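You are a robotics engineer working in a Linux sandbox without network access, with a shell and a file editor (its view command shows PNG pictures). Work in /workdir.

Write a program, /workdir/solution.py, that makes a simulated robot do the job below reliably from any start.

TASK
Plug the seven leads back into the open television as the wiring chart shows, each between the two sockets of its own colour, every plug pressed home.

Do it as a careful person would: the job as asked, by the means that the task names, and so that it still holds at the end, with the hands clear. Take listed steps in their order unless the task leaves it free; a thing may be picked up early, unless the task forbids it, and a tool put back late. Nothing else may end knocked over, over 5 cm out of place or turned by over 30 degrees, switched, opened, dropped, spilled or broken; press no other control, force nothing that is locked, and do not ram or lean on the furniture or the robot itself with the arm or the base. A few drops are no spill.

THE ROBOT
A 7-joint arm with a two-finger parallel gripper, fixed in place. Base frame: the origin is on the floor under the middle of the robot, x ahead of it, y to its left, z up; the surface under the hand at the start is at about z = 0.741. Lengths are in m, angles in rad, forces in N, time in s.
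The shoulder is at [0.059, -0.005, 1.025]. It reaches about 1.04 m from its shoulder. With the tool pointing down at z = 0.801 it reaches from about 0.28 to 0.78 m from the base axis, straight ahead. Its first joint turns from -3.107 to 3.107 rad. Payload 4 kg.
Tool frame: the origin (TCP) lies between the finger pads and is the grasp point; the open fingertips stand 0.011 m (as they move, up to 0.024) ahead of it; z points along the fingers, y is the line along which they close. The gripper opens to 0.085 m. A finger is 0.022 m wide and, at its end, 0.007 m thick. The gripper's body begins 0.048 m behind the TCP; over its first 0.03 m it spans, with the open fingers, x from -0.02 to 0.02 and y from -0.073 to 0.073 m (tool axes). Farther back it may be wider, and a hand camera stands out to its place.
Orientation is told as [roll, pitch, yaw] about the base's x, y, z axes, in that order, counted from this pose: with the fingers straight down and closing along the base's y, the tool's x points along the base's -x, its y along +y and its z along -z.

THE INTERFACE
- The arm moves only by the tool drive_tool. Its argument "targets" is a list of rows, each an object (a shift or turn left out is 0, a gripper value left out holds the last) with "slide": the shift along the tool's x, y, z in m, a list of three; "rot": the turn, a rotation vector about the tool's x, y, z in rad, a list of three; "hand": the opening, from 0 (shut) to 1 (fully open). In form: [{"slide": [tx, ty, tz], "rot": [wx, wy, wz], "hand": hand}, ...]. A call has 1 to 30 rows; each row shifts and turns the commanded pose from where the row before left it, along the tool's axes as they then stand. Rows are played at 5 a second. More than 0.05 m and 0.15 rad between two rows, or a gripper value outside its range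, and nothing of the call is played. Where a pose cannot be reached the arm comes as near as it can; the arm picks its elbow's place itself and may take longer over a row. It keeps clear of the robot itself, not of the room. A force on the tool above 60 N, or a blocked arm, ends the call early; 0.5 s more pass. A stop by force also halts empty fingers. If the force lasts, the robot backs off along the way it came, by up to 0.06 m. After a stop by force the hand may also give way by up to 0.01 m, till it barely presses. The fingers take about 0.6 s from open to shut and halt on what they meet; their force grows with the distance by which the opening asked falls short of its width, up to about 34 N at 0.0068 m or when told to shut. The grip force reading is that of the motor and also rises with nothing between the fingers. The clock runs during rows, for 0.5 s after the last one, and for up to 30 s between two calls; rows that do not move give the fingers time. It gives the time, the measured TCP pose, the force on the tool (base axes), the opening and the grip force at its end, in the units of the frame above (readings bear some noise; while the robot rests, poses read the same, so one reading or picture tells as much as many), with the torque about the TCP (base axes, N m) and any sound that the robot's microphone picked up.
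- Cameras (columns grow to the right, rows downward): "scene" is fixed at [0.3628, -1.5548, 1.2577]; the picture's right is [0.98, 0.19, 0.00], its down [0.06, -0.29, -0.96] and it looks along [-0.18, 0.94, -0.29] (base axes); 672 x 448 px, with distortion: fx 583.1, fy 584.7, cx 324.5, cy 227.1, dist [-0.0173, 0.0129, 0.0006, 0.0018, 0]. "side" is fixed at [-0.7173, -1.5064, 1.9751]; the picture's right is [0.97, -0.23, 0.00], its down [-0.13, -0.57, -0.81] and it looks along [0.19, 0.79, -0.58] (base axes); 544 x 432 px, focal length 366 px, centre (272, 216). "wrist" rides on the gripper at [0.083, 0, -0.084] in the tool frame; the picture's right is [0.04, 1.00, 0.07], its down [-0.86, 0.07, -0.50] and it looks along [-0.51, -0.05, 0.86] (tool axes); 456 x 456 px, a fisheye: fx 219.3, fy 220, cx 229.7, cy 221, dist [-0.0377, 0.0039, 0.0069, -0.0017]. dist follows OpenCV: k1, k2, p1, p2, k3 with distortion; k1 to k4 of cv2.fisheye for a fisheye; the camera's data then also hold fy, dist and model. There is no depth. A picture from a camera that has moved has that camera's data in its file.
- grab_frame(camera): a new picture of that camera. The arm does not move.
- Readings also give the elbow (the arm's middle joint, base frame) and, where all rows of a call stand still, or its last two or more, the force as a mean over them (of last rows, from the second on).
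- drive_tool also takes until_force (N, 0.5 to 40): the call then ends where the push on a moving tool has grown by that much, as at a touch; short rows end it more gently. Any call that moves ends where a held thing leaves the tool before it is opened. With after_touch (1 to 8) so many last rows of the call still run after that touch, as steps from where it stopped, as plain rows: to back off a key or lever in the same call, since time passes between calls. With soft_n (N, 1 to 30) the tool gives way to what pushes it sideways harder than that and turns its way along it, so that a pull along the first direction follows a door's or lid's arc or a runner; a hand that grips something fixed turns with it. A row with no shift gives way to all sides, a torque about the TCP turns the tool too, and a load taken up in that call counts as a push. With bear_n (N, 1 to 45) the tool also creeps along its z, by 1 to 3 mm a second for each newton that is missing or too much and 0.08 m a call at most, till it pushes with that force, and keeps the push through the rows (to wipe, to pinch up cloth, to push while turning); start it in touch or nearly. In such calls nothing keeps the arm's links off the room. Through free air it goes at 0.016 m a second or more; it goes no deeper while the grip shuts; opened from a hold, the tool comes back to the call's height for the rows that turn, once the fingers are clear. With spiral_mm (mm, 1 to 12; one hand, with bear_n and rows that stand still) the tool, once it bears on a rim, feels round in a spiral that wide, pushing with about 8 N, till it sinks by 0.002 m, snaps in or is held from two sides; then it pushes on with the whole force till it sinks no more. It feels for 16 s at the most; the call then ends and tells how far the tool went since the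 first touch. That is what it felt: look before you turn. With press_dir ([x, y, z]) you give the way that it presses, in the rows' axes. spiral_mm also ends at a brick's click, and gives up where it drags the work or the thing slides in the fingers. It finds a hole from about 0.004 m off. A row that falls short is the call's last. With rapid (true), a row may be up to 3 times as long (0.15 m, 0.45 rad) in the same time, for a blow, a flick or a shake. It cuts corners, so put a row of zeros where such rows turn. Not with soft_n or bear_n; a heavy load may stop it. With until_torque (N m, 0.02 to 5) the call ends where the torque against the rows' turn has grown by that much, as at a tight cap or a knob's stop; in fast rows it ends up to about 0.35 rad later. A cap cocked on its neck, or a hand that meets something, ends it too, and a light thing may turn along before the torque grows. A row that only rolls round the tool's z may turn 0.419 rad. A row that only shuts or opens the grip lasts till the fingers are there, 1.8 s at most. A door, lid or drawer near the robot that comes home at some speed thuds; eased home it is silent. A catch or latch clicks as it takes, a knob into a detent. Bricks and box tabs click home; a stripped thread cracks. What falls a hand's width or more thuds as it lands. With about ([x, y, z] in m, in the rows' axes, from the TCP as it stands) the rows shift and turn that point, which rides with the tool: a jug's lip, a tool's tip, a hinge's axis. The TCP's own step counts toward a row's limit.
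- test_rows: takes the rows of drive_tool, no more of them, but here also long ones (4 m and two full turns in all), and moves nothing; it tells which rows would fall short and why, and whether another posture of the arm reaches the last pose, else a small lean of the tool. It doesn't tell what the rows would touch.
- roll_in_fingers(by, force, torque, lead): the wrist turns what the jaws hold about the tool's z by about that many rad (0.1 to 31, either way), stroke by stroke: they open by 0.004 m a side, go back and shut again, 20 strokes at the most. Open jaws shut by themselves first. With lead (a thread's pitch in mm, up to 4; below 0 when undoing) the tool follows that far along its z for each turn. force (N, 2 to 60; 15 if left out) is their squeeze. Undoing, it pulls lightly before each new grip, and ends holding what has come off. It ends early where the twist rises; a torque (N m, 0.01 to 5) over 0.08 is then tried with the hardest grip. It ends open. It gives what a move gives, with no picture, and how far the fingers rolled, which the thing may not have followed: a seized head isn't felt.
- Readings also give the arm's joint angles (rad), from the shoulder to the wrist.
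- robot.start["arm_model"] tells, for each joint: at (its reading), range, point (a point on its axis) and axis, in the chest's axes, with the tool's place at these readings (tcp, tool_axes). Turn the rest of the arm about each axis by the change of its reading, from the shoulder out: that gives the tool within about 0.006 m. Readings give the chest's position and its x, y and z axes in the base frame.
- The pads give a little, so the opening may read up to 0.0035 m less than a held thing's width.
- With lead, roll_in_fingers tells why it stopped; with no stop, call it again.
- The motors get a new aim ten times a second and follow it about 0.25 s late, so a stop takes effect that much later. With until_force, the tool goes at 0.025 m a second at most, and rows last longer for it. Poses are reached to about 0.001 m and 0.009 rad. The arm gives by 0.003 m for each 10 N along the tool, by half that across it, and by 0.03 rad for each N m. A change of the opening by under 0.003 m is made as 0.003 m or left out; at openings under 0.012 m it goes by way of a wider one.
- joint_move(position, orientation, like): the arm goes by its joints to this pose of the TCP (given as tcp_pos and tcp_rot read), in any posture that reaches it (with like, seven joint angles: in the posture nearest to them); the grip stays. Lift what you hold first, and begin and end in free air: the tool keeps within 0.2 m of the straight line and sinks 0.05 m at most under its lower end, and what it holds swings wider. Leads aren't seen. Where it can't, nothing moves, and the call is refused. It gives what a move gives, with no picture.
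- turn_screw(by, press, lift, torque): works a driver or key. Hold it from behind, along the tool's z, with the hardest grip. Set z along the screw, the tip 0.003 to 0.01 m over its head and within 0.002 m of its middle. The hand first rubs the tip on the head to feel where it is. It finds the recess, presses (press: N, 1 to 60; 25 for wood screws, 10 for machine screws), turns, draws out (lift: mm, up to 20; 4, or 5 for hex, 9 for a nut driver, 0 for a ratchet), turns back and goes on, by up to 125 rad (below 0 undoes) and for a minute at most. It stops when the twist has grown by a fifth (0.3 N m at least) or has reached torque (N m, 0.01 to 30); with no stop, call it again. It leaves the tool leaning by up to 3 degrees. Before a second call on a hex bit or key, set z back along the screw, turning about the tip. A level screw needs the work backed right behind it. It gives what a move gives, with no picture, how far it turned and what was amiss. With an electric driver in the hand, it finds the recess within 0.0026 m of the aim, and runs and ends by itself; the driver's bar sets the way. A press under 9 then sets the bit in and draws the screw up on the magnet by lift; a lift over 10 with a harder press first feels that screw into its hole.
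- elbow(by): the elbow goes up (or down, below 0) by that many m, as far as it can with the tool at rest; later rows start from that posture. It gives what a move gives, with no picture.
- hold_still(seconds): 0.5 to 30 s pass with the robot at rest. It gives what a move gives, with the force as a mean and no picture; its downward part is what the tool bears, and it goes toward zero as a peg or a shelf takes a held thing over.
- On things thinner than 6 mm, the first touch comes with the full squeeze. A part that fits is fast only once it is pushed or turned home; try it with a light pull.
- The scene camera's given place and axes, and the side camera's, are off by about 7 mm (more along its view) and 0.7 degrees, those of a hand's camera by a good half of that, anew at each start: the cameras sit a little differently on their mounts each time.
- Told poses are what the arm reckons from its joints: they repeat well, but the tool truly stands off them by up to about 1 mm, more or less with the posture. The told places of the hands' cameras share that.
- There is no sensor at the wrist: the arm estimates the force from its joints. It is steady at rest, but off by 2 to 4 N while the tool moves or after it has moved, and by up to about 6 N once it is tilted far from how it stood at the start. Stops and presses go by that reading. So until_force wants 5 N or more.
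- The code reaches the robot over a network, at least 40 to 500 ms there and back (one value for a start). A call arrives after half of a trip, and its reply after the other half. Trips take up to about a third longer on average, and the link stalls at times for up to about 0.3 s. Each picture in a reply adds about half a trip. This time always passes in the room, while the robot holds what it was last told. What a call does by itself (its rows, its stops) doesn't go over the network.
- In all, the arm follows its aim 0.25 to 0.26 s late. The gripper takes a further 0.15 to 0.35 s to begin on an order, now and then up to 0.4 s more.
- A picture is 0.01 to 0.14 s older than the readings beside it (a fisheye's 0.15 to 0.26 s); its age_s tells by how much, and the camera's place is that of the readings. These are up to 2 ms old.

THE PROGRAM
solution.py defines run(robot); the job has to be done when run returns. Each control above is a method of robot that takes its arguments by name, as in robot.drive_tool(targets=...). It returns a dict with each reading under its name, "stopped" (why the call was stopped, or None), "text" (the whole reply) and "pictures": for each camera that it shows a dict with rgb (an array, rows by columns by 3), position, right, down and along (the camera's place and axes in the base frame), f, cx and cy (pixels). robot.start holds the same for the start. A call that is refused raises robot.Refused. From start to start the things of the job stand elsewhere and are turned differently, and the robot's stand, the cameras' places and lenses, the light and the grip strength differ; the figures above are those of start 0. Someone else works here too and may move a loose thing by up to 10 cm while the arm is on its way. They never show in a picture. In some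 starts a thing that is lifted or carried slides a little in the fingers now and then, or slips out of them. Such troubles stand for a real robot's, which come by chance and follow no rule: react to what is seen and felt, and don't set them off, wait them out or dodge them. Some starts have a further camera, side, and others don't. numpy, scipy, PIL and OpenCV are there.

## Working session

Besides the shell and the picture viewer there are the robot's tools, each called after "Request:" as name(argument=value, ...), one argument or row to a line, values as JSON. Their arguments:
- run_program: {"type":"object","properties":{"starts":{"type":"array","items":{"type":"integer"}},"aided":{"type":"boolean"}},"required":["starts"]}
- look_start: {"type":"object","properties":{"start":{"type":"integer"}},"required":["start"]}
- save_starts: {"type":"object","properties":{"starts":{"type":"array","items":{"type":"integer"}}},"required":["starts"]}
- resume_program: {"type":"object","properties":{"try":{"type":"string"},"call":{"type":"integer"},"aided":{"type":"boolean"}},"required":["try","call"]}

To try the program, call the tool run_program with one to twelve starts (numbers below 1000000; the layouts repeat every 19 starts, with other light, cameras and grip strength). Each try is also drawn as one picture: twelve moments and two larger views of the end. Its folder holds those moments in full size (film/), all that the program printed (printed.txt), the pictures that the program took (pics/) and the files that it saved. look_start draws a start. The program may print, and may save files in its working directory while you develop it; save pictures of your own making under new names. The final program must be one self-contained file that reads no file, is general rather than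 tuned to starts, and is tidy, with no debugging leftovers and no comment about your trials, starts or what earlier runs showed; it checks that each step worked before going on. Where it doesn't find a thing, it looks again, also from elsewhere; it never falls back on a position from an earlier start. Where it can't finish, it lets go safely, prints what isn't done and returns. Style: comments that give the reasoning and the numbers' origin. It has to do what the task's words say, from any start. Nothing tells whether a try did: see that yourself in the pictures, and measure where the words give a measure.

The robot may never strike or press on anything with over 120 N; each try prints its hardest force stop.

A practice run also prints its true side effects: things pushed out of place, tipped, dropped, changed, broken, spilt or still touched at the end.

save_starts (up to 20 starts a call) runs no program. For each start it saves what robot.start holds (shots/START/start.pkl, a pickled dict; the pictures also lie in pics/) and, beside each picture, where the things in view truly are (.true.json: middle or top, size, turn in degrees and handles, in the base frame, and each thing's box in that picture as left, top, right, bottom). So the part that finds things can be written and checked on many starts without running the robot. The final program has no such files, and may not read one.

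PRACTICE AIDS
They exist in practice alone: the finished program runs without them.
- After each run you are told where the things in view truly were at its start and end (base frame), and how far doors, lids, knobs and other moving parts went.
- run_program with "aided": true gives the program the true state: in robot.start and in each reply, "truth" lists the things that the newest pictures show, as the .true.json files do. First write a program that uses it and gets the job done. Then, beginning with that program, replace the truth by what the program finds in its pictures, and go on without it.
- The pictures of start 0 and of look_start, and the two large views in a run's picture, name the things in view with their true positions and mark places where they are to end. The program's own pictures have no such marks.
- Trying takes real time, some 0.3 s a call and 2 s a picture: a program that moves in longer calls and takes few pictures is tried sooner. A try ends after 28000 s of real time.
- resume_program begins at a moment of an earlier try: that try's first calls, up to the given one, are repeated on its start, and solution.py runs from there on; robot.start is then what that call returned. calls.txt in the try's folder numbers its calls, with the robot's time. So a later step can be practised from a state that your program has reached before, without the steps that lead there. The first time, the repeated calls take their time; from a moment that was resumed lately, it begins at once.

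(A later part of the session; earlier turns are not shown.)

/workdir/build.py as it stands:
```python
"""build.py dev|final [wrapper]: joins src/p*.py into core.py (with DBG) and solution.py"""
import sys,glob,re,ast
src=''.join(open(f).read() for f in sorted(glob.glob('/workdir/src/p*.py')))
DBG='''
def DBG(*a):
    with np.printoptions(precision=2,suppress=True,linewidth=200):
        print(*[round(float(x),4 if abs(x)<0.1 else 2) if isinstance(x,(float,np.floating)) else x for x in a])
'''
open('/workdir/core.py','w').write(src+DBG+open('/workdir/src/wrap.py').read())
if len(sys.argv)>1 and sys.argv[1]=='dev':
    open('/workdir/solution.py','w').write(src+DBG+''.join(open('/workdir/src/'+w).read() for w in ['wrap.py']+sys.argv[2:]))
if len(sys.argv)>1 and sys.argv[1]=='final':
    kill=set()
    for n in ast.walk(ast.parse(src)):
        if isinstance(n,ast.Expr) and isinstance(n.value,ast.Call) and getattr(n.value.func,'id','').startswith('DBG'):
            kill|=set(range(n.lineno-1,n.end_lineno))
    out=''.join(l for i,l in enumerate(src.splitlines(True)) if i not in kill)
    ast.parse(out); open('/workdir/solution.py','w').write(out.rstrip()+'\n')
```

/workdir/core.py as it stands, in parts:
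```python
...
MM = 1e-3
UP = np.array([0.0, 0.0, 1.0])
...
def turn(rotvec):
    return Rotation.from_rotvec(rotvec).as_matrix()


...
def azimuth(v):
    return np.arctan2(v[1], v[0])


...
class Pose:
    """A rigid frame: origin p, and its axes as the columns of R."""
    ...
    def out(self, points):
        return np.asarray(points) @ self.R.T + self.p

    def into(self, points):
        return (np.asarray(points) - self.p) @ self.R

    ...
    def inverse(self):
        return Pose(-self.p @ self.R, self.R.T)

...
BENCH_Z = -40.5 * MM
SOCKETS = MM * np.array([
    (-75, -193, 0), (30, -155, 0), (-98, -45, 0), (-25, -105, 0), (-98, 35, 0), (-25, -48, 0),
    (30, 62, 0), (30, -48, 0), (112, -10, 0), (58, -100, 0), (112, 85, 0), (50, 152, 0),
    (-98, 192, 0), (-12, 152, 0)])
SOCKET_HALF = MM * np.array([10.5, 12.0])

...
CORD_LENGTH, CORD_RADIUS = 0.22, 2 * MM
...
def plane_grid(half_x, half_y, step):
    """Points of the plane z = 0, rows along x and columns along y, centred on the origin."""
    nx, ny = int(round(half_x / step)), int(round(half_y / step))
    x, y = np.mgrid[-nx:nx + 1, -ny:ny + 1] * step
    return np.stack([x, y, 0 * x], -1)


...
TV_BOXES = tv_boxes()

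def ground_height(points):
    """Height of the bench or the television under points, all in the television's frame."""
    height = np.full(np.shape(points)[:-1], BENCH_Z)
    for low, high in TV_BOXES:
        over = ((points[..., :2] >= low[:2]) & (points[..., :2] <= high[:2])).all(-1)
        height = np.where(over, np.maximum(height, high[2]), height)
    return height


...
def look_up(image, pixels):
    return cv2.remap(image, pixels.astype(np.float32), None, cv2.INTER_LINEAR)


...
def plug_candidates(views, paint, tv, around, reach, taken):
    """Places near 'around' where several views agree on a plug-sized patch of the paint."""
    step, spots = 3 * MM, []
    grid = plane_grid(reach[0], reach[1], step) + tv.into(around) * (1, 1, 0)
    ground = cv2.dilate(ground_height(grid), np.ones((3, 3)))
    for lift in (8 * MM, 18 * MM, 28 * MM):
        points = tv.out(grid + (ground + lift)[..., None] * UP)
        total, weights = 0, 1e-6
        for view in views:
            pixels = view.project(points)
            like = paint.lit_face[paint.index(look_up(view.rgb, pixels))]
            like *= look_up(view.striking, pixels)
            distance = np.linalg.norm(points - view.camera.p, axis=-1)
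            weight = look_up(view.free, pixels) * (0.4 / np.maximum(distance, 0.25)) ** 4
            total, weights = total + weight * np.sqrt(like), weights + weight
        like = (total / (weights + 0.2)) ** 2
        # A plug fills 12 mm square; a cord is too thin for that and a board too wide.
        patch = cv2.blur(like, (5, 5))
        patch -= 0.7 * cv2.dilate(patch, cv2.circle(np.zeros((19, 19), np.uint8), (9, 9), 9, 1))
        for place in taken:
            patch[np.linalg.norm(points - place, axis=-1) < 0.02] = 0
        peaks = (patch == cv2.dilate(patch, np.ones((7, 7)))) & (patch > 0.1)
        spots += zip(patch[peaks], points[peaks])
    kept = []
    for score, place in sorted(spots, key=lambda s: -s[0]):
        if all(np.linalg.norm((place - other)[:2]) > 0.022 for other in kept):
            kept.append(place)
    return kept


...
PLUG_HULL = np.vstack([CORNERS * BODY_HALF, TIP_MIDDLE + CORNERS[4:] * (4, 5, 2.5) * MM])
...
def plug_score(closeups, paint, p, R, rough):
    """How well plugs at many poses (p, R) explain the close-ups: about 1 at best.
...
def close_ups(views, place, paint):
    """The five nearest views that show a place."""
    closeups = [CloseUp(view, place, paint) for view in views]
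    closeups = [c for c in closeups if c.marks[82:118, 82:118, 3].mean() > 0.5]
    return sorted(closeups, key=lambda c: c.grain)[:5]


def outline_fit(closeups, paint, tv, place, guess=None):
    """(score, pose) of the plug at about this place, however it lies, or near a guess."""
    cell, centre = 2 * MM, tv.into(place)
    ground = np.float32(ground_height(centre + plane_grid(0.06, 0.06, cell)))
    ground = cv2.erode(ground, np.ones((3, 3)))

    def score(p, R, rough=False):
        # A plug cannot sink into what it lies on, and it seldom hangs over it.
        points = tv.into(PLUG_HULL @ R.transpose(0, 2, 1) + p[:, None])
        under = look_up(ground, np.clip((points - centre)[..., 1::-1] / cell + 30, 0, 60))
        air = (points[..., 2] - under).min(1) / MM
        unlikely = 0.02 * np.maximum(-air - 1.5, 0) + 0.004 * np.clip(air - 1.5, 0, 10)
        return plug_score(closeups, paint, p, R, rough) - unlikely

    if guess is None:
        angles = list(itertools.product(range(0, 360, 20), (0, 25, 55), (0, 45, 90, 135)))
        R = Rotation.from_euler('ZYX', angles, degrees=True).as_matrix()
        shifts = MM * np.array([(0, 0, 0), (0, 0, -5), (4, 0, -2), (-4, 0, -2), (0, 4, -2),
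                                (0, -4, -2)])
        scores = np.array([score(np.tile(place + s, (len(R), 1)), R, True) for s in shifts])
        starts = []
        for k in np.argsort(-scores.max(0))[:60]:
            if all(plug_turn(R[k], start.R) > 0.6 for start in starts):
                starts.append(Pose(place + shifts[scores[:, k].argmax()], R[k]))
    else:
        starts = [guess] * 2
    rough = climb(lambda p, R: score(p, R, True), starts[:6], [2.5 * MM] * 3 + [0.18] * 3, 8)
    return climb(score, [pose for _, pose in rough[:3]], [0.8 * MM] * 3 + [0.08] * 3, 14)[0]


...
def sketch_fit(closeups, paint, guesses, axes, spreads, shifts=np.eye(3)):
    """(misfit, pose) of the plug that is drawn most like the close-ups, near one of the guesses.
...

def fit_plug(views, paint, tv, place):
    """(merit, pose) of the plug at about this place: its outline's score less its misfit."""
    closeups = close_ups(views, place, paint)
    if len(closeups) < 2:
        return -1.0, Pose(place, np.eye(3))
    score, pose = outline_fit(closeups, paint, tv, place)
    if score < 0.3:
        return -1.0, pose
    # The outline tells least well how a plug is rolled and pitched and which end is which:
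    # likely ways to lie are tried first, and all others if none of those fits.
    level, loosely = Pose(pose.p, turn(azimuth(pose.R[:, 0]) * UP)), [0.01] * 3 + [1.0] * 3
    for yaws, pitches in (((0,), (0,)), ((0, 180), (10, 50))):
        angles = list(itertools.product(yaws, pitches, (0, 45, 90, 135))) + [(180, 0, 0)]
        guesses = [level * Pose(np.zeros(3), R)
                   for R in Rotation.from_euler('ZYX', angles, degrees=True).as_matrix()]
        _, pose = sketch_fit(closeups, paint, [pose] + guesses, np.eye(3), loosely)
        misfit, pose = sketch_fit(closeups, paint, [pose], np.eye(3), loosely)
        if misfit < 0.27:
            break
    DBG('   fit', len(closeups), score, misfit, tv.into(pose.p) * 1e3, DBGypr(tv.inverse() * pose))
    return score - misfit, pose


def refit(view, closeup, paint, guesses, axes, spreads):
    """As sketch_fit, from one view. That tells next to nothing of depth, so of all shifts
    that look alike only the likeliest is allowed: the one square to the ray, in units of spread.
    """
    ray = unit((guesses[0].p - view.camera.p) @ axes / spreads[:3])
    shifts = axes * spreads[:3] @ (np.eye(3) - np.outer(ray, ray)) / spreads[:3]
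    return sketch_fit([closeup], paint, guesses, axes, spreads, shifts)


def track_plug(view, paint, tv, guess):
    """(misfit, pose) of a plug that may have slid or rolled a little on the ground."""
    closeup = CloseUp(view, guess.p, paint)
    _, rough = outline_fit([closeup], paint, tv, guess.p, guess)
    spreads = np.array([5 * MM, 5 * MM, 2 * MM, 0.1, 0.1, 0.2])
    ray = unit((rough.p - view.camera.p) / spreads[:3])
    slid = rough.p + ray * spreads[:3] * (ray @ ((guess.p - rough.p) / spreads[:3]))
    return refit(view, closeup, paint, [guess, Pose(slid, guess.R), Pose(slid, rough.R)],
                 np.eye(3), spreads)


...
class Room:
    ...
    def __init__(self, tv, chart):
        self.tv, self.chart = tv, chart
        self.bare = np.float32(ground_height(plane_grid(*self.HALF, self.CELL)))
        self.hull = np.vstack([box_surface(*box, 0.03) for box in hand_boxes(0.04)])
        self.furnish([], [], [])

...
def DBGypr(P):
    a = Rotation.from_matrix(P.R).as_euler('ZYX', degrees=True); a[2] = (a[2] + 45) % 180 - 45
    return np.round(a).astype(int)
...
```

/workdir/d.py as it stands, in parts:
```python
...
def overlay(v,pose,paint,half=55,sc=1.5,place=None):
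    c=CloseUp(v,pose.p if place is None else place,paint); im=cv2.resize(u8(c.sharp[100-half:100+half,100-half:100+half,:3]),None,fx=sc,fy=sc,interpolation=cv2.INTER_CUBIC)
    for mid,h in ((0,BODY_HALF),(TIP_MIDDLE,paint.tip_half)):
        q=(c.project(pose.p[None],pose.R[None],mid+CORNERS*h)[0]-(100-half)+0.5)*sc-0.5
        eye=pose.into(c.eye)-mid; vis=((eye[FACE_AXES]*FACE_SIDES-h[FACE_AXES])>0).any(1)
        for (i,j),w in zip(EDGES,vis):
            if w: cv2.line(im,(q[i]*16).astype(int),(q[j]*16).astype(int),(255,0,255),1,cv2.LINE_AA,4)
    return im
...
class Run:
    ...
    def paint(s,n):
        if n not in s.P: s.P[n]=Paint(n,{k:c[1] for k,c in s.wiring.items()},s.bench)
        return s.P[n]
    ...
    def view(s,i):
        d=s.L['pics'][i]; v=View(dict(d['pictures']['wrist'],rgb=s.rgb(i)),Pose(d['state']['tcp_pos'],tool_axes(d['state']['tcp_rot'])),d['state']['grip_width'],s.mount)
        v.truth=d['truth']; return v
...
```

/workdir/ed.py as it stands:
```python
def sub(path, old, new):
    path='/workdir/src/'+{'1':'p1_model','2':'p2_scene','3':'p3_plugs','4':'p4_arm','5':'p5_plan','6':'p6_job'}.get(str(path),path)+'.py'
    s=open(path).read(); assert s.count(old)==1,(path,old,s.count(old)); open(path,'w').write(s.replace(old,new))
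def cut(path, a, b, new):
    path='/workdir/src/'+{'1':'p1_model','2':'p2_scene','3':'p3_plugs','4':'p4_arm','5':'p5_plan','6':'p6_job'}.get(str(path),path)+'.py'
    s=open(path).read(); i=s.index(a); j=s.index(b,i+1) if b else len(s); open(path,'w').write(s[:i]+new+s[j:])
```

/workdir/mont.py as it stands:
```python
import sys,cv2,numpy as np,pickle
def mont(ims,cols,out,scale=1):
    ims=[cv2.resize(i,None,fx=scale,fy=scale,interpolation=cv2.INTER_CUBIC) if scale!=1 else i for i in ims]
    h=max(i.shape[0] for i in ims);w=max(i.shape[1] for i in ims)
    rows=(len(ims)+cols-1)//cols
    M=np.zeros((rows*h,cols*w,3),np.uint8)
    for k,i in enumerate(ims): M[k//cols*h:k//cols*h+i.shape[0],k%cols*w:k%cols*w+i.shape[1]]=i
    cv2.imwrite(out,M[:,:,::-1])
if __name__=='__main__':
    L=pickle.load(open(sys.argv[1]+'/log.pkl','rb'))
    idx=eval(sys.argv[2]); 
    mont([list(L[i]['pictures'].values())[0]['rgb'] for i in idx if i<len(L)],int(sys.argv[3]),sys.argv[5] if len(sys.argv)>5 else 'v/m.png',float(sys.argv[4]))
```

```bash
cd /workdir && python3 - <<'EOF'
from ed import *
cut(3,"def outline_fit(","    if guess is None:",'''def oddness(tv, place, anchors):
    """A function that tells how unlikely it is that a plug near a place has the poses (p, R).

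    It cannot sink into what it lies on, it seldom hangs over it or points up, and its cord,
    which leaves each plug straight for 15 mm, has to reach the socket that anchors it.
    """
    cell, centre = 2 * MM, tv.into(place)
    ground = np.float32(ground_height(centre + plane_grid(0.06, 0.06, cell), tv))
    ground = cv2.erode(ground, np.ones((3, 3)))

    def odd(p, R):
        points = tv.into(PLUG_HULL @ R.transpose(0, 2, 1) + p[:, None])
        under = look_up(ground, np.clip((points - centre)[..., 1::-1] / cell + 30, 0, 60))
        air = (points[..., 2] - under).min(1) / MM
        cost = 0.02 * np.maximum(-air - 1.5, 0) + 0.004 * np.clip(air - 1.5, 0, 10)
        for anchor in anchors:
            span = np.linalg.norm(p - 0.029 * R[..., 0] - (anchor + 0.039 * UP), axis=-1)
            cost += 20 * np.maximum(span + 0.03 - CORD_LENGTH, 0)
        return cost + 0.3 * np.maximum(R[:, 2, 0] - 0.1, 0)

    return odd


def outline_fit(closeups, paint, odd, place, guess=None):
    """(score, pose) of the plug at about this place, however it lies, or near a guess."""
    def score(p, R, rough=False):
        return plug_score(closeups, paint, p, R, rough) - odd(p, R)

''')
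sub(3,"(0, 25, 55), (0, 45, 90, 135)))","(0, 25, 50, 70), (0, 45, 90, 135)))")
cut(3,"def fit_plug(","def refit(",'''def fit_plug(views, paint, odd, place):
    """(merit, pose) of the plug at about this place: its outline's score less its misfit."""
    closeups = close_ups(views, place, paint)
    if len(closeups) < 2:
        return -1.0, Pose(place, np.eye(3))
    score, pose = outline_fit(closeups, paint, odd, place)
    if score < 0.3:
        return -1.0, pose
    # The outline tells least well how a plug is rolled and pitched and which end is which.
    angles = [(0, 0, roll) for roll in (0, 45, 90, 135)] + [(0, 35, 0), (0, 35, 90), (180, 0, 0)]
    level = turn(azimuth(pose.R[:, 0]) * UP)
    guesses = [pose] + [Pose(pose.p, R) for R in
                        level @ Rotation.from_euler('ZYX', angles, degrees=True).as_matrix()
                        if odd(pose.p[None], R[None]) < 0.2]
    loosely = [0.01] * 3 + [1.0] * 3
    _, pose = sketch_fit(closeups, paint, guesses, np.eye(3), loosely)
    misfit, pose = sketch_fit(closeups, paint, [pose], np.eye(3), loosely)
    DBG('   fit', len(closeups), score, misfit, pose.p * 1e3)
    return score - misfit, pose


''')
sub(3,"outline_fit([closeup], paint, tv, guess.p, guess)","outline_fit([closeup], paint, oddness(tv, guess.p, []), guess.p, guess)")
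sub(3,"cv2.dilate(ground_height(grid), np","cv2.dilate(ground_height(grid, tv), np")
sub(5,"ground_height(plane_grid(*self.HALF, self.CELL))","ground_height(plane_grid(*self.HALF, self.CELL), tv)")
cut(1,"def ground_height(","    for low, high in TV_BOXES",'''def tilted(tv):
    """Whether the television leans by more than the arm's reckoning errs: it lies on a cord."""
    return np.hypot(*tv.R[2, :2]) > 0.0045


def ground_height(points, tv):
    """Height of the bench or the television under points, all in the television's frame."""
    slope = tv.R[2, :2] * tilted(tv)
    height = BENCH_Z - points[..., :2] @ slope - np.abs(slope) @ TV_HALF
''')
sub(1,"SOCKET_HALF = MM * np.array([10.5, 12.0])","SOCKET_HALF, TV_HALF = MM * np.array([(10.5, 12.0), (135, 218)])")
EOF
python3 build.py; cat > t20.py <<'EOF'
from d import *
ims=[]
for s,pics,n,pl,k in [(0,range(53,56),'red',(20,238,-27),6),(3,range(29,32),'green',(-5,-235,-29),5),(3,range(42,44),'green',(-1,-234,-28),5),(6,range(20,23),'green',(-34,-239,-30),5)]:
    r=Run(f'011_start{s}'); vs=[r.view(i) for i in pics]; P=r.paint(n); place=r.tv.out(np.array(pl)*MM)
    c=plug_candidates(vs,P,r.tv,place,(0.04,0.04),[]); m,q=fit_plug(vs,P,oddness(r.tv,place,r.tv.out(SOCKETS[[k]])),c[0] if c else place); print(s,n,len(c),round(m,2),(r.tv.into(q.p)*1e3).round(),DBGypr(r.tv.inverse()*q))
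    vs=(vs*2)[:3]
    for v in vs: ims.append(overlay(v,q,P,50,2,place))
mont(ims,6,'v/m.png',1)
EOF
export OMP_NUM_THREADS=1 OPENBLAS_NUM_THREADS=1; python3 t20.py
```

```text
   fit 3 0.62 0.46 [479.54  96.97 760.37]
0 red 1 0.16 [ 26. 229. -22.] [71  9 85]
   fit 3 0.61 0.56 [ 515.48 -185.76  745.91]
3 green 2 0.04 [  -3. -230.  -27.] [-75  22  81]
   fit 2 0.63 0.47 [ 513.49 -182.53  744.29]
3 green 2 0.15 [  -4. -226.  -29.] [-63  46  87]
   fit 3 0.71 0.43 [ 338.91 -326.78  744.73]
6 green 3 0.28 [ -34. -239.  -31.] [-68  21  -5]
```

View /workdir/v/m.png

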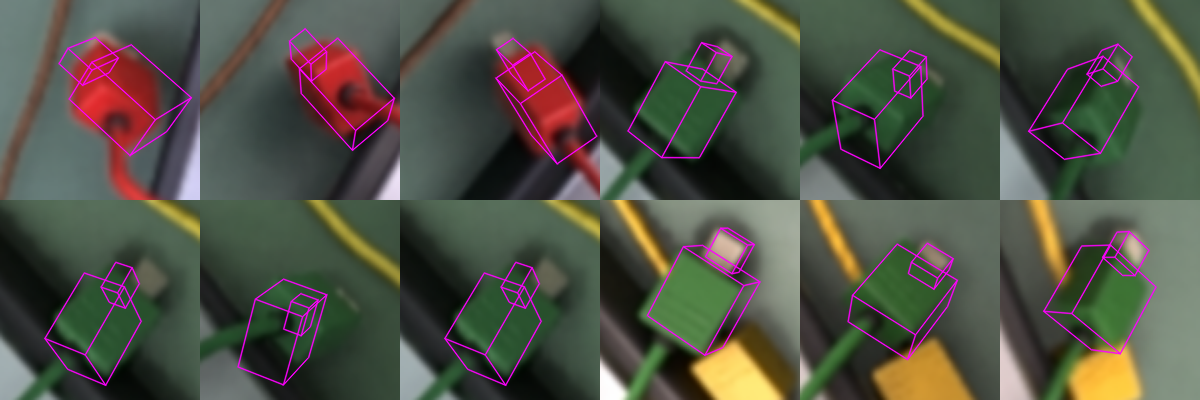

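```bash
cd /workdir && ls && wc -l src/*.py && cat src/p1_model.py
```

```text
ba.py
base.py
build.py
core.py
d.py
dev.py
ed.py
lg.sh
ls.sh
mont.py
pics
pp.py
pr.py
rf.py
runs
shots
solution.py
src
src_v1
src_v2
start0
t1.py
t10.py
t11.py
t12.py
t13.py
t14.py
t15.py
t16.py
t17.py
t18.py
t19.py
t2.py
t20.py
t21.py
t3.py
t4.py
t5.py
t6.py
t7.py
t8.py
t9.py
v
  200 src/p1_model.py
  261 src/p2_scene.py
  462 src/p3_plugs.py
  195 src/p4_arm.py
  299 src/p5_plan.py
  489 src/p6_job.py
   51 src/wrap.py
   19 src/x1.py
 1976 total
import collections
import functools
import itertools

import cv2
import numpy as np
from scipy.linalg import block_diag
from scipy.optimize import least_squares, linear_sum_assignment
from scipy.spatial.transform import Rotation

MM = 1e-3
UP = np.array([0.0, 0.0, 1.0])


# ---------------------------------------------------------------------------
# Poses
# ---------------------------------------------------------------------------

def unit(v):
    return v / (np.linalg.norm(v, axis=-1, keepdims=True) + 1e-12)


def turn(rotvec):
    return Rotation.from_rotvec(rotvec).as_matrix()


def rotvec(R):
    return Rotation.from_matrix(R).as_rotvec()


def shortest_turn(a, b):
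    """The turn that takes the unit vector a to b."""
    return turn(unit(np.cross(a, b)) * np.arccos(np.clip(np.dot(a, b), -1, 1)))


def heading(angle):
    return np.array([np.cos(angle), np.sin(angle), 0.0])


def azimuth(v):
    return np.arctan2(v[1], v[0])


def wrap(angle):
    return (angle + np.pi) % (2 * np.pi) - np.pi


class Pose:
    """A rigid frame: origin p, and its axes as the columns of R."""

    def __init__(self, p, R):
        self.p, self.R = np.array(p, float), np.array(R, float)

    def out(self, points):
        return np.asarray(points) @ self.R.T + self.p

    def into(self, points):
        return (np.asarray(points) - self.p) @ self.R

    def __mul__(self, other):
        return Pose(self.out(other.p), self.R @ other.R)

    def inverse(self):
        return Pose(-self.p @ self.R, self.R.T)

    def shifted(self, by):
        return Pose(self.p + by, self.R)

    def nudged(self, x):
        """Shifted by x[:3] and turned by x[3:], both in its own axes."""
        return self * Pose(x[:3], turn(x[3:6]))

    def gap(self, other):
        """Distance and angle to another pose."""
        return np.linalg.norm(self.p - other.p), np.linalg.norm(rotvec(self.R.T @ other.R))

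    def toward(self, other, share):
        return Pose(self.p + share * (other.p - self.p),
                    self.R @ turn(share * rotvec(self.R.T @ other.R)))


# The interface counts roll, pitch and yaw from this tool orientation.
TOOL_AT_ZERO = np.diag([-1.0, 1.0, -1.0])


def tool_axes(rpy):
    return Rotation.from_euler('xyz', rpy).as_matrix() @ TOOL_AT_ZERO


def tool_rpy(R):
    return Rotation.from_matrix(R @ TOOL_AT_ZERO).as_euler('xyz')


# ---------------------------------------------------------------------------
# Shapes of the things, triangulated from wrist pictures. Where they stand is
# found anew in every run.
# ---------------------------------------------------------------------------

# Television frame: origin in the middle, level with the socket tops, x toward the chart,
# y to the left. Every socket's slot runs along y.
BENCH_Z = -40.5 * MM
SOCKETS = MM * np.array([
    (-75, -193, 0), (30, -155, 0), (-98, -45, 0), (-25, -105, 0), (-98, 35, 0), (-25, -48, 0),
    (30, 62, 0), (30, -48, 0), (112, -10, 0), (58, -100, 0), (112, 85, 0), (50, 152, 0),
    (-98, 192, 0), (-12, 152, 0)])
SOCKET_HALF, TV_HALF = MM * np.array([(10.5, 12.0), (135, 218)])

# Rough colours: they only name the sockets, whose true shades then tell the leads apart.
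COLOURS = {
    'white': (200, 200, 200), 'yellow': (200, 170, 40), 'green': (35, 110, 50),
    'red': (165, 35, 35), 'blue': (30, 65, 150), 'pink': (205, 130, 165), 'brown': (95, 60, 35)}

# The television's other parts as boxes: x from, x to, y from, y to, top (mm), rough colour.
DARK, STEEL, BOARD, ORANGE = (45, 45, 50), (170, 175, 185), (45, 105, 60), (175, 110, 55)
TV_PARTS = [
    (-135, 135, -218, 218, -15, DARK), (-127, 127, -211, 211, -15, STEEL),      # case, back plate
    (-47, 82, -175, -26, -11, BOARD), (-43, 77, 40, 175, -11, ORANGE),          # main, power board
    (97, 127, -139, 60, -11, BOARD), (-120, -50, -209, -179, -11, BOARD),       # panel, key board
    (-117, -78, -154, -72, -2, DARK), (-117, -78, 64, 146, -2, DARK),           # speakers
    (-39, -20, -165, -140, -2, STEEL), (1, 25, -115, -88, -3, DARK),            # tuner, heat sink
    (-34, -11, 97, 119, 2, DARK), (9, 34, 93, 121, 3, DARK),                    # coil, transformer
    (54, 68, 93, 120, 2, STEEL), (-28, -18, 48, 73, 1, STEEL),                  # sink, capacitors
    (63, 73, -143, -133, 1, STEEL), (63, 73, -55, -45, 1, STEEL)]               # capacitors

# The chart leans back at 60 degrees and shows the television at 0.905 of its size, the
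# drawing's middle 0.139 m up the slope. Chart frame: x up the slope from the lower edge.
CHART_SLOPE = np.radians(60)
CHART_HEIGHT, CHART_HALF_WIDTH = 0.31, 0.22
CHART_SCALE, CHART_MIDDLE = 0.905, 0.139

# Plug frame: origin in the middle of the body, x toward the metal tip, y across its width,
# z across its thickness. The tip is 8 or 12 mm wide; a black boot leads into the cord.
BODY_HALF = MM * np.array([10.0, 9.0, 6.0])
TIP_LENGTH, BOOT_LENGTH = 8 * MM, 4 * MM
CORD_LENGTH, CORD_RADIUS = 0.22, 2 * MM


def fingertip(opening):
    """How far the fingertips stand ahead of the TCP: they swing on 57 mm links."""
    return -0.032 + np.sqrt(0.0571 ** 2 - (opening / 2 - 0.0049) ** 2)


def hand_boxes(opening):
    """The hand as boxes (low corner, high corner) in the tool frame, the two pads first."""
    g, tip = opening / 2, fingertip(opening)
    finger = [((-0.011, g, tip - 0.038), (0.011, g + 0.0075, tip)),                  # pad
              ((-0.0135, g + 0.002, tip - 0.05), (0.0135, g + 0.018, tip - 0.02)),   # its carrier
              ((-0.0195, g, tip - 0.068), (0.0195, g + 0.033, tip - 0.039)),         # finger joints
              ((-0.0195, 0.006, -0.09), (0.0195, max(0.063, g + 0.033), tip - 0.066))]  # links
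    boxes = []
    for low, high in finger:
        boxes += [(low, high), ((low[0], -high[1], low[2]), (high[0], -low[1], high[2]))]
    return np.array(boxes + [
        ((-0.03, -0.04, -0.08), (0.03, 0.04, -0.063)),           # palm
        ((-0.04, -0.043, -0.16), (0.04, 0.043, -0.08)),          # body
        ((-0.056, -0.02, -0.113), (-0.03, 0.02, -0.08)),         # box on the back
        ((0.03, -0.02, -0.116), (0.1, 0.02, -0.08)),             # camera and bracket
        ((0.03, -0.045, -0.16), (0.084, 0.045, -0.131))])        # module on the wrist


def box_surface(low, high, step):
    """Points at most a step apart all over a box."""
    ticks = [np.linspace(a, b, int(np.ceil((b - a) / step)) + 1) for a, b in zip(low, high)]
    points = np.stack(np.meshgrid(*ticks, indexing='ij'), -1).reshape(-1, 3)
    return points[(np.isclose(points, low) | np.isclose(points, high)).any(1)]


def plane_grid(half_x, half_y, step):
    """Points of the plane z = 0, rows along x and columns along y, centred on the origin."""
    nx, ny = int(round(half_x / step)), int(round(half_y / step))
    x, y = np.mgrid[-nx:nx + 1, -ny:ny + 1] * step
    return np.stack([x, y, 0 * x], -1)


def tv_boxes():
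    """All of the television as boxes (low corner, high corner) in its own frame."""
    boxes = [((x0 * MM, y0 * MM, BENCH_Z), (x1 * MM, y1 * MM, top * MM))
             for x0, x1, y0, y1, top, _ in TV_PARTS]
    boxes += [((*(s[:2] - SOCKET_HALF), BENCH_Z), (*(s[:2] + SOCKET_HALF), 0)) for s in SOCKETS]
    return np.array(boxes)


TV_BOXES = tv_boxes()


def tilted(tv):
    """Whether the television leans by more than the arm's reckoning errs: it lies on a cord."""
    return np.hypot(*tv.R[2, :2]) > 0.0045


def ground_height(points, tv):
    """Height of the bench or the television under points, all in the television's frame."""
    slope = tv.R[2, :2] * tilted(tv)
    height = BENCH_Z - points[..., :2] @ slope - np.abs(slope) @ TV_HALF
    for low, high in TV_BOXES:
        over = ((points[..., :2] >= low[:2]) & (points[..., :2] <= high[:2])).all(-1)
        height = np.where(over, np.maximum(height, high[2]), height)
    return height
```

```bash
cd /workdir && cat src/p2_scene.py
```

```text
# ---------------------------------------------------------------------------
# Pictures, the television and the chart
# ---------------------------------------------------------------------------

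class View:
    """One picture of the wrist's fisheye camera, with the hand's pose when it was taken."""

    def __init__(self, picture, tool, opening, mount):
        self.rgb = np.asarray(picture['rgb'], np.float32)
        self.focal = np.array([picture['f'], picture.get('fy', picture['f'])])
        self.centre = np.array([picture['cx'], picture['cy']])
        self.dist = picture['dist']
        u, _, vt = np.linalg.svd(np.array([picture[k] for k in ('right', 'down', 'along')]).T)
        self.told = Pose(picture['position'], u @ vt)
        self.tool, self.opening = tool, opening
        self.camera = self.told.nudged(mount)
        self.free = self._free_pixels()
        self.striking = unlike(self.rgb, cv2.medianBlur(np.uint8(self.rgb), 61))

    def project(self, points):
        q = self.camera.into(points)
        r = np.hypot(q[..., 0], q[..., 1]) + 1e-12
        t = np.minimum(np.arctan2(r, q[..., 2]), 1.5)
        k, t2 = self.dist, t * t
        bent = t * (1 + t2 * (k[0] + t2 * (k[1] + t2 * (k[2] + t2 * k[3]))))
        return q[..., :2] * (bent / r)[..., None] * self.focal + self.centre

    def _free_pixels(self):
        """1 where the picture shows the room: inside the lens's circle and beside the hand."""
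        free = np.zeros(self.rgb.shape[:2], np.uint8)
        rim = self.project(self.camera.out((np.tan(1.11), 0, 1)))       # the lens sees 130 degrees
        cv2.circle(free, self.centre.astype(int), int(rim[0] - self.centre[0]), 1, -1)
        for low, high in hand_boxes(self.opening)[:9]:
            self._blank(free, self.tool.out(box_surface(low, high, 0.02)))
        return free.astype(np.float32)

    def _blank(self, mask, points):
        pixels = np.round(self.project(points)).astype(np.int32)
        cv2.fillConvexPoly(mask, cv2.convexHull(pixels), 0)

    def blank_chart(self, chart):
        """Leaves out the chart and its stand, tile by tile since the lens bends it."""
        tile = np.array([CHART_HEIGHT / 4, CHART_HALF_WIDTH / 3, 0])
        for corner in itertools.product(range(4), range(-3, 3), [0]):
            face = chart.out(box_surface(corner * tile, corner * tile + tile, 1))
            self._blank(self.free, np.vstack([face, face * (1, 1, 0) + chart.p * UP]))

    def sample(self, points):
        """Colours at a grid of points, and whether they are in sight."""
        pixels = self.project(points)
        return look_up(self.rgb, pixels), look_up(self.free, pixels) > 0.99


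def look_up(image, pixels):
    return cv2.remap(image, pixels.astype(np.float32), None, cv2.INTER_LINEAR)


def tint(rgb):
    """Two colour ratios, which shade leaves alone, and the brightness, all as logarithms.

    The 12 grey levels added keep the grain of dark pixels from looking like colour.
    """
    r, g, b = np.moveaxis(np.log(np.asarray(rgb, np.float32) + 12), -1, 0)
    return np.stack([(r - g) * 0.707, (r + g - 2 * b) * 0.408, (r + g + b) / 3], -1)


def pattern_of(rgb):
    """A picture made ready for matching: tints, the brightness played down as steel glares."""
    return tint(cv2.GaussianBlur(np.float32(rgb), (0, 0), 1)) * np.float32([1, 1, 0.3])


def tv_drawing(step, parts):
    """Parts of the television as seen from above, rows along x and columns along y."""
    grid = plane_grid(0.135, 0.218, step) / MM
    rgb = np.full(grid.shape, STEEL, np.float32)
    for x0, x1, y0, y1, _, colour in parts:
        rgb[((grid[..., :2] >= (x0, y0)) & (grid[..., :2] <= (x1, y1))).all(-1)] = colour
    return rgb


def plane_picture(views, points):
    """The views merged on a plane, the nearest counting most; grey where none sees it."""
    total, weights = 0.15, 0.001
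    for view in views:
        rgb, seen = view.sample(points)
        weight = (seen / np.linalg.norm(points - view.camera.p, axis=-1) ** 6)[..., None]
        total, weights = total + rgb * weight, weights + weight
    return pattern_of(total / weights)


def best_match(picture, pattern):
    """Best correlation of a pattern, and its offset in pixels from the picture's middle."""
    scores = cv2.matchTemplate(picture, pattern, cv2.TM_CCOEFF_NORMED)
    peak = np.unravel_index(scores.argmax(), scores.shape)
    return scores.max(), np.array(peak) - (np.array(scores.shape) - 1) / 2


def find_tv(views, height):
    """The television's pose to about a centimetre, anywhere in reach, or None."""
    step, middle = 5 * MM, np.array([0.5, 0.0, height])
    picture = plane_picture(views, middle - 0.012 * UP + plane_grid(0.7, 0.7, step))
    drawing, size, found = pattern_of(tv_drawing(step, TV_PARTS)), len(picture), []
    for degrees in range(-60, 61, 2):
        spin = cv2.getRotationMatrix2D((size // 2, size // 2), -degrees, 1)
        turned = cv2.warpAffine(picture, spin, (size, size), borderMode=cv2.BORDER_REFLECT)
        score, offset = best_match(turned[20:-20, 20:-20], drawing)
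        R = turn(np.radians(degrees) * UP)
        found.append((score, Pose(middle + R[:, :2] @ offset * step, R)))
    # The chart shows the same shapes, but only the real thing has slots.
    for score, tv in sorted(found, key=lambda f: -f[0])[:20]:
        DBG('tv score', score, sum(len(sight_slots(view, tv, 18 * MM)) for view in views))
        if max(len(sight_slots(view, tv, 18 * MM)) for view in views) >= 5:
            return tv
    return None


def find_chart(views, tv, wiring):
    """The pose of the chart that shows this wiring, or None. The hand has to stay off it."""
    step, found = 5 * MM, []
    drawing = 0.5 * tv_drawing(step / CHART_SCALE, TV_PARTS[2:8]) + 70     # printed in pastel
    middle = (np.array(drawing.shape[:2]) - 1) / 2
    for name, (pair, _) in wiring.items():
        ends = np.round(middle + SOCKETS[pair, :2] * CHART_SCALE / step).astype(int)[:, ::-1]
        cv2.line(drawing, ends[0], ends[1], COLOURS[name])
        for end in ends:
            cv2.rectangle(drawing, end - (2, 1), end + (2, 1), COLOURS[name], -1)
    drawing = pattern_of(drawing)
    strip = plane_grid(len(drawing) // 2 * step, 0.4, step) + (CHART_MIDDLE, 0, 0)

    def try_plane(back, yaw):
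        chart = tv * Pose((back, 0, BENCH_Z), turn(yaw * UP) @ turn((0, -CHART_SLOPE, 0)))
        score, offset = best_match(plane_picture(views, chart.out(strip)), drawing)
        found.append((score, back, yaw, chart.shifted(chart.R[:, 1] * offset[1] * step)))

    for back, yaw in itertools.product(np.arange(0.14, 0.36, 0.015), np.arange(-0.4, 0.41, 0.1)):
        try_plane(back, yaw)
    _, back, yaw, _ = max(found, key=lambda f: f[0])
    for i, j in itertools.product(range(-2, 3), repeat=2):
        try_plane(back + 0.004 * i, yaw + 0.025 * j)
    score, back, yaw, chart = max(found, key=lambda f: f[0])
    DBG('chart score', score, back, yaw, tv.into(chart.p))
    return chart if score > 0.35 else None


def slot_pattern(step):
    """A socket's top: a dark slot, 6 mm by 9 to 13 mm, in a lighter block."""
    grid = np.abs(plane_grid(8 * MM, 10 * MM, step)) / MM
    slot = np.clip(3.5 - grid[..., 0], 0, 1) * np.clip((7 - grid[..., 1]) / 3, 0, 1)
    return cv2.GaussianBlur((1 - slot).astype(np.float32), (0, 0), 0.8 * MM / step)


def sight_slots(view, tv, reach):
    """(socket number, pixel) for the slots seen within reach of where they are expected."""
    step = 0.5 * MM
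    pattern = slot_pattern(step)
    patch = plane_grid(8 * MM + reach, 10 * MM + reach, step)
    maps = {}
    for k, socket in enumerate(SOCKETS):
        rgb, seen = view.sample(tv.out(socket + patch))
        ray = view.camera.p - tv.out(socket)
        if seen.all() and np.linalg.norm(ray) < 0.45 and unit(ray)[2] > 0.55:
            maps[k] = cv2.matchTemplate(rgb.max(-1), pattern, cv2.TM_CCOEFF_NORMED)
    if not maps:
        return []
    # All slots of one picture are off by nearly the same, which rules out look-alikes.
    shared = sum(cv2.GaussianBlur(np.maximum(m, 0) ** 2, (0, 0), 2) for m in maps.values())
    rows, cols = np.indices(shared.shape)
    row, col = np.unravel_index(shared.argmax(), shared.shape)
    near = np.hypot(rows - row, cols - col) * step < 4 * MM
    sightings = []
    for k, m in maps.items():
        i, j = np.unravel_index((m * near).argmax(), m.shape)
        if m[i, j] < 0.55 or min(i, j) == 0 or max(i, j) == len(m) - 1:
            continue
        peak = np.array([i + vertex(*m[i - 1:i + 2, j]), j + vertex(*m[i, j - 1:j + 2])])
        offset = np.append((peak - (len(m) - 1) / 2) * step, 0)
        sightings.append((k, view.project(tv.out(SOCKETS[k] + offset))))
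    return sightings


def vertex(before, at, after):
    """Where the parabola through three samples peaks, counted from the middle one."""
    return np.clip(0.5 * (after - before) / np.maximum(2 * at - before - after, 1e-6), -1, 1)


def calibrate(views, tv):
    """Fits the television's pose and the camera's offset on its mount to the slots seen.

    The told camera is several millimetres off, a slot forgives half of one. Views with the
    wrist turned different ways tell the two unknowns apart. Returns (tv, mount), or None.
    """
    def place(x):
        for view in views:
            view.camera = view.told.nudged(x[:6])
        return tv.nudged(x[6:])

    def misfit(x):
        slots = place(x).out(SOCKETS)
        errors = [view.project(slots[[k for k, _ in seen]]) - [pixel for _, pixel in seen]
                  for view, seen in zip(views, sightings) if seen]
        return np.append(np.concatenate(errors), 10 * x[:6])

    x = np.zeros(12)
    for reach, tolerance in ((18 * MM, 1.5), (8 * MM, 0.5), (3 * MM, 0.25)):
        fitted = place(x)
        sightings = [sight_slots(view, fitted, reach) for view in views]
        if sum(len(seen) >= 3 for seen in sightings) < 4:
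            return None
        fit = least_squares(misfit, x, loss='cauchy', f_scale=tolerance, x_scale=MM)
        x = fit.x
        DBG('cal', [len(s) for s in sightings], np.median(np.abs(fit.fun)), x * 1e3)
    return (place(x), x[:6]) if np.median(np.abs(fit.fun)) < 0.4 else None


def socket_colours(views, tv):
    """Names the sockets by their colour: {name: (its two socket numbers, their tint)}."""
    top = MM * np.array([[(x, y, 0) for x in (-7, 7.5) for y in range(-8, 9, 2)]])
    tints = []
    for socket in SOCKETS:
        samples = [view.sample(tv.out(socket + top)) for view in views]
        seen = np.array([np.median(tint(rgb[0]), 0) for rgb, free in samples if free.all()])
        # Glare only ever adds light, so the darker half of the views shows the paint itself.
        tints.append(np.median(seen[seen[:, 2] <= np.median(seen[:, 2])], 0))
    tints = np.array(tints)
    wanted = np.repeat(tint(list(COLOURS.values())), 2, axis=0)
    _, order = linear_sum_assignment((((wanted[:, None] - tints) * (1, 1, 0.4)) ** 2).sum(-1))
    return {name: (list(pair), tints[pair].mean(0))
            for name, pair in zip(COLOURS, order.reshape(-1, 2))}


def bench_tint(views, tv):
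    """The bench's colour, from the strips beside the television."""
    strips = np.hstack([plane_grid(0.1, 0.06, 0.01) + (0, y, BENCH_Z) for y in (-0.32, 0.32)])
    samples = [view.sample(tv.out(strips)) for view in views]
    return np.median(tint(np.vstack([rgb[seen] for rgb, seen in samples])), 0)


def tv_shift(before, tv_before, now, tv):
    """How the television has moved, in its own frame, between two like views; or None."""
    grid = plane_grid(0.25, 0.33, MM) + (0, 0, -0.011)
    on_tv = np.uint8((np.abs(grid[..., :2]) < (0.13, 0.21)).all(-1))
    sift, features = cv2.SIFT_create(), []
    for view, frame, mask in ((before, tv_before, on_tv), (now, tv, 1)):
        rgb, seen = view.sample(frame.out(grid))
        features.append(sift.detectAndCompute(np.uint8(rgb.mean(-1)), np.uint8(seen * mask)))
    (old, old_marks), (new, new_marks) = features
    if min(len(old), len(new)) < 10:
        return None
    pairs = np.float32([(old[a.queryIdx].pt, new[a.trainIdx].pt)
                        for a, b in cv2.BFMatcher().knnMatch(old_marks, new_marks, 2)
                        if a.distance < 0.7 * b.distance])
    if len(pairs) < 10:
        return None
    places = np.float32(pairs[..., ::-1] + grid[0, 0, :2] / MM)
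    move, agree = cv2.estimateAffinePartial2D(places[:, 0].copy(), places[:, 1].copy(),
                                              ransacReprojThreshold=1.5)
    if move is None or agree.sum() < 10:
        return None
    return Pose((*(move[:, 2] * MM), 0), turn(np.arctan2(move[1, 0], move[0, 0]) * UP))
```

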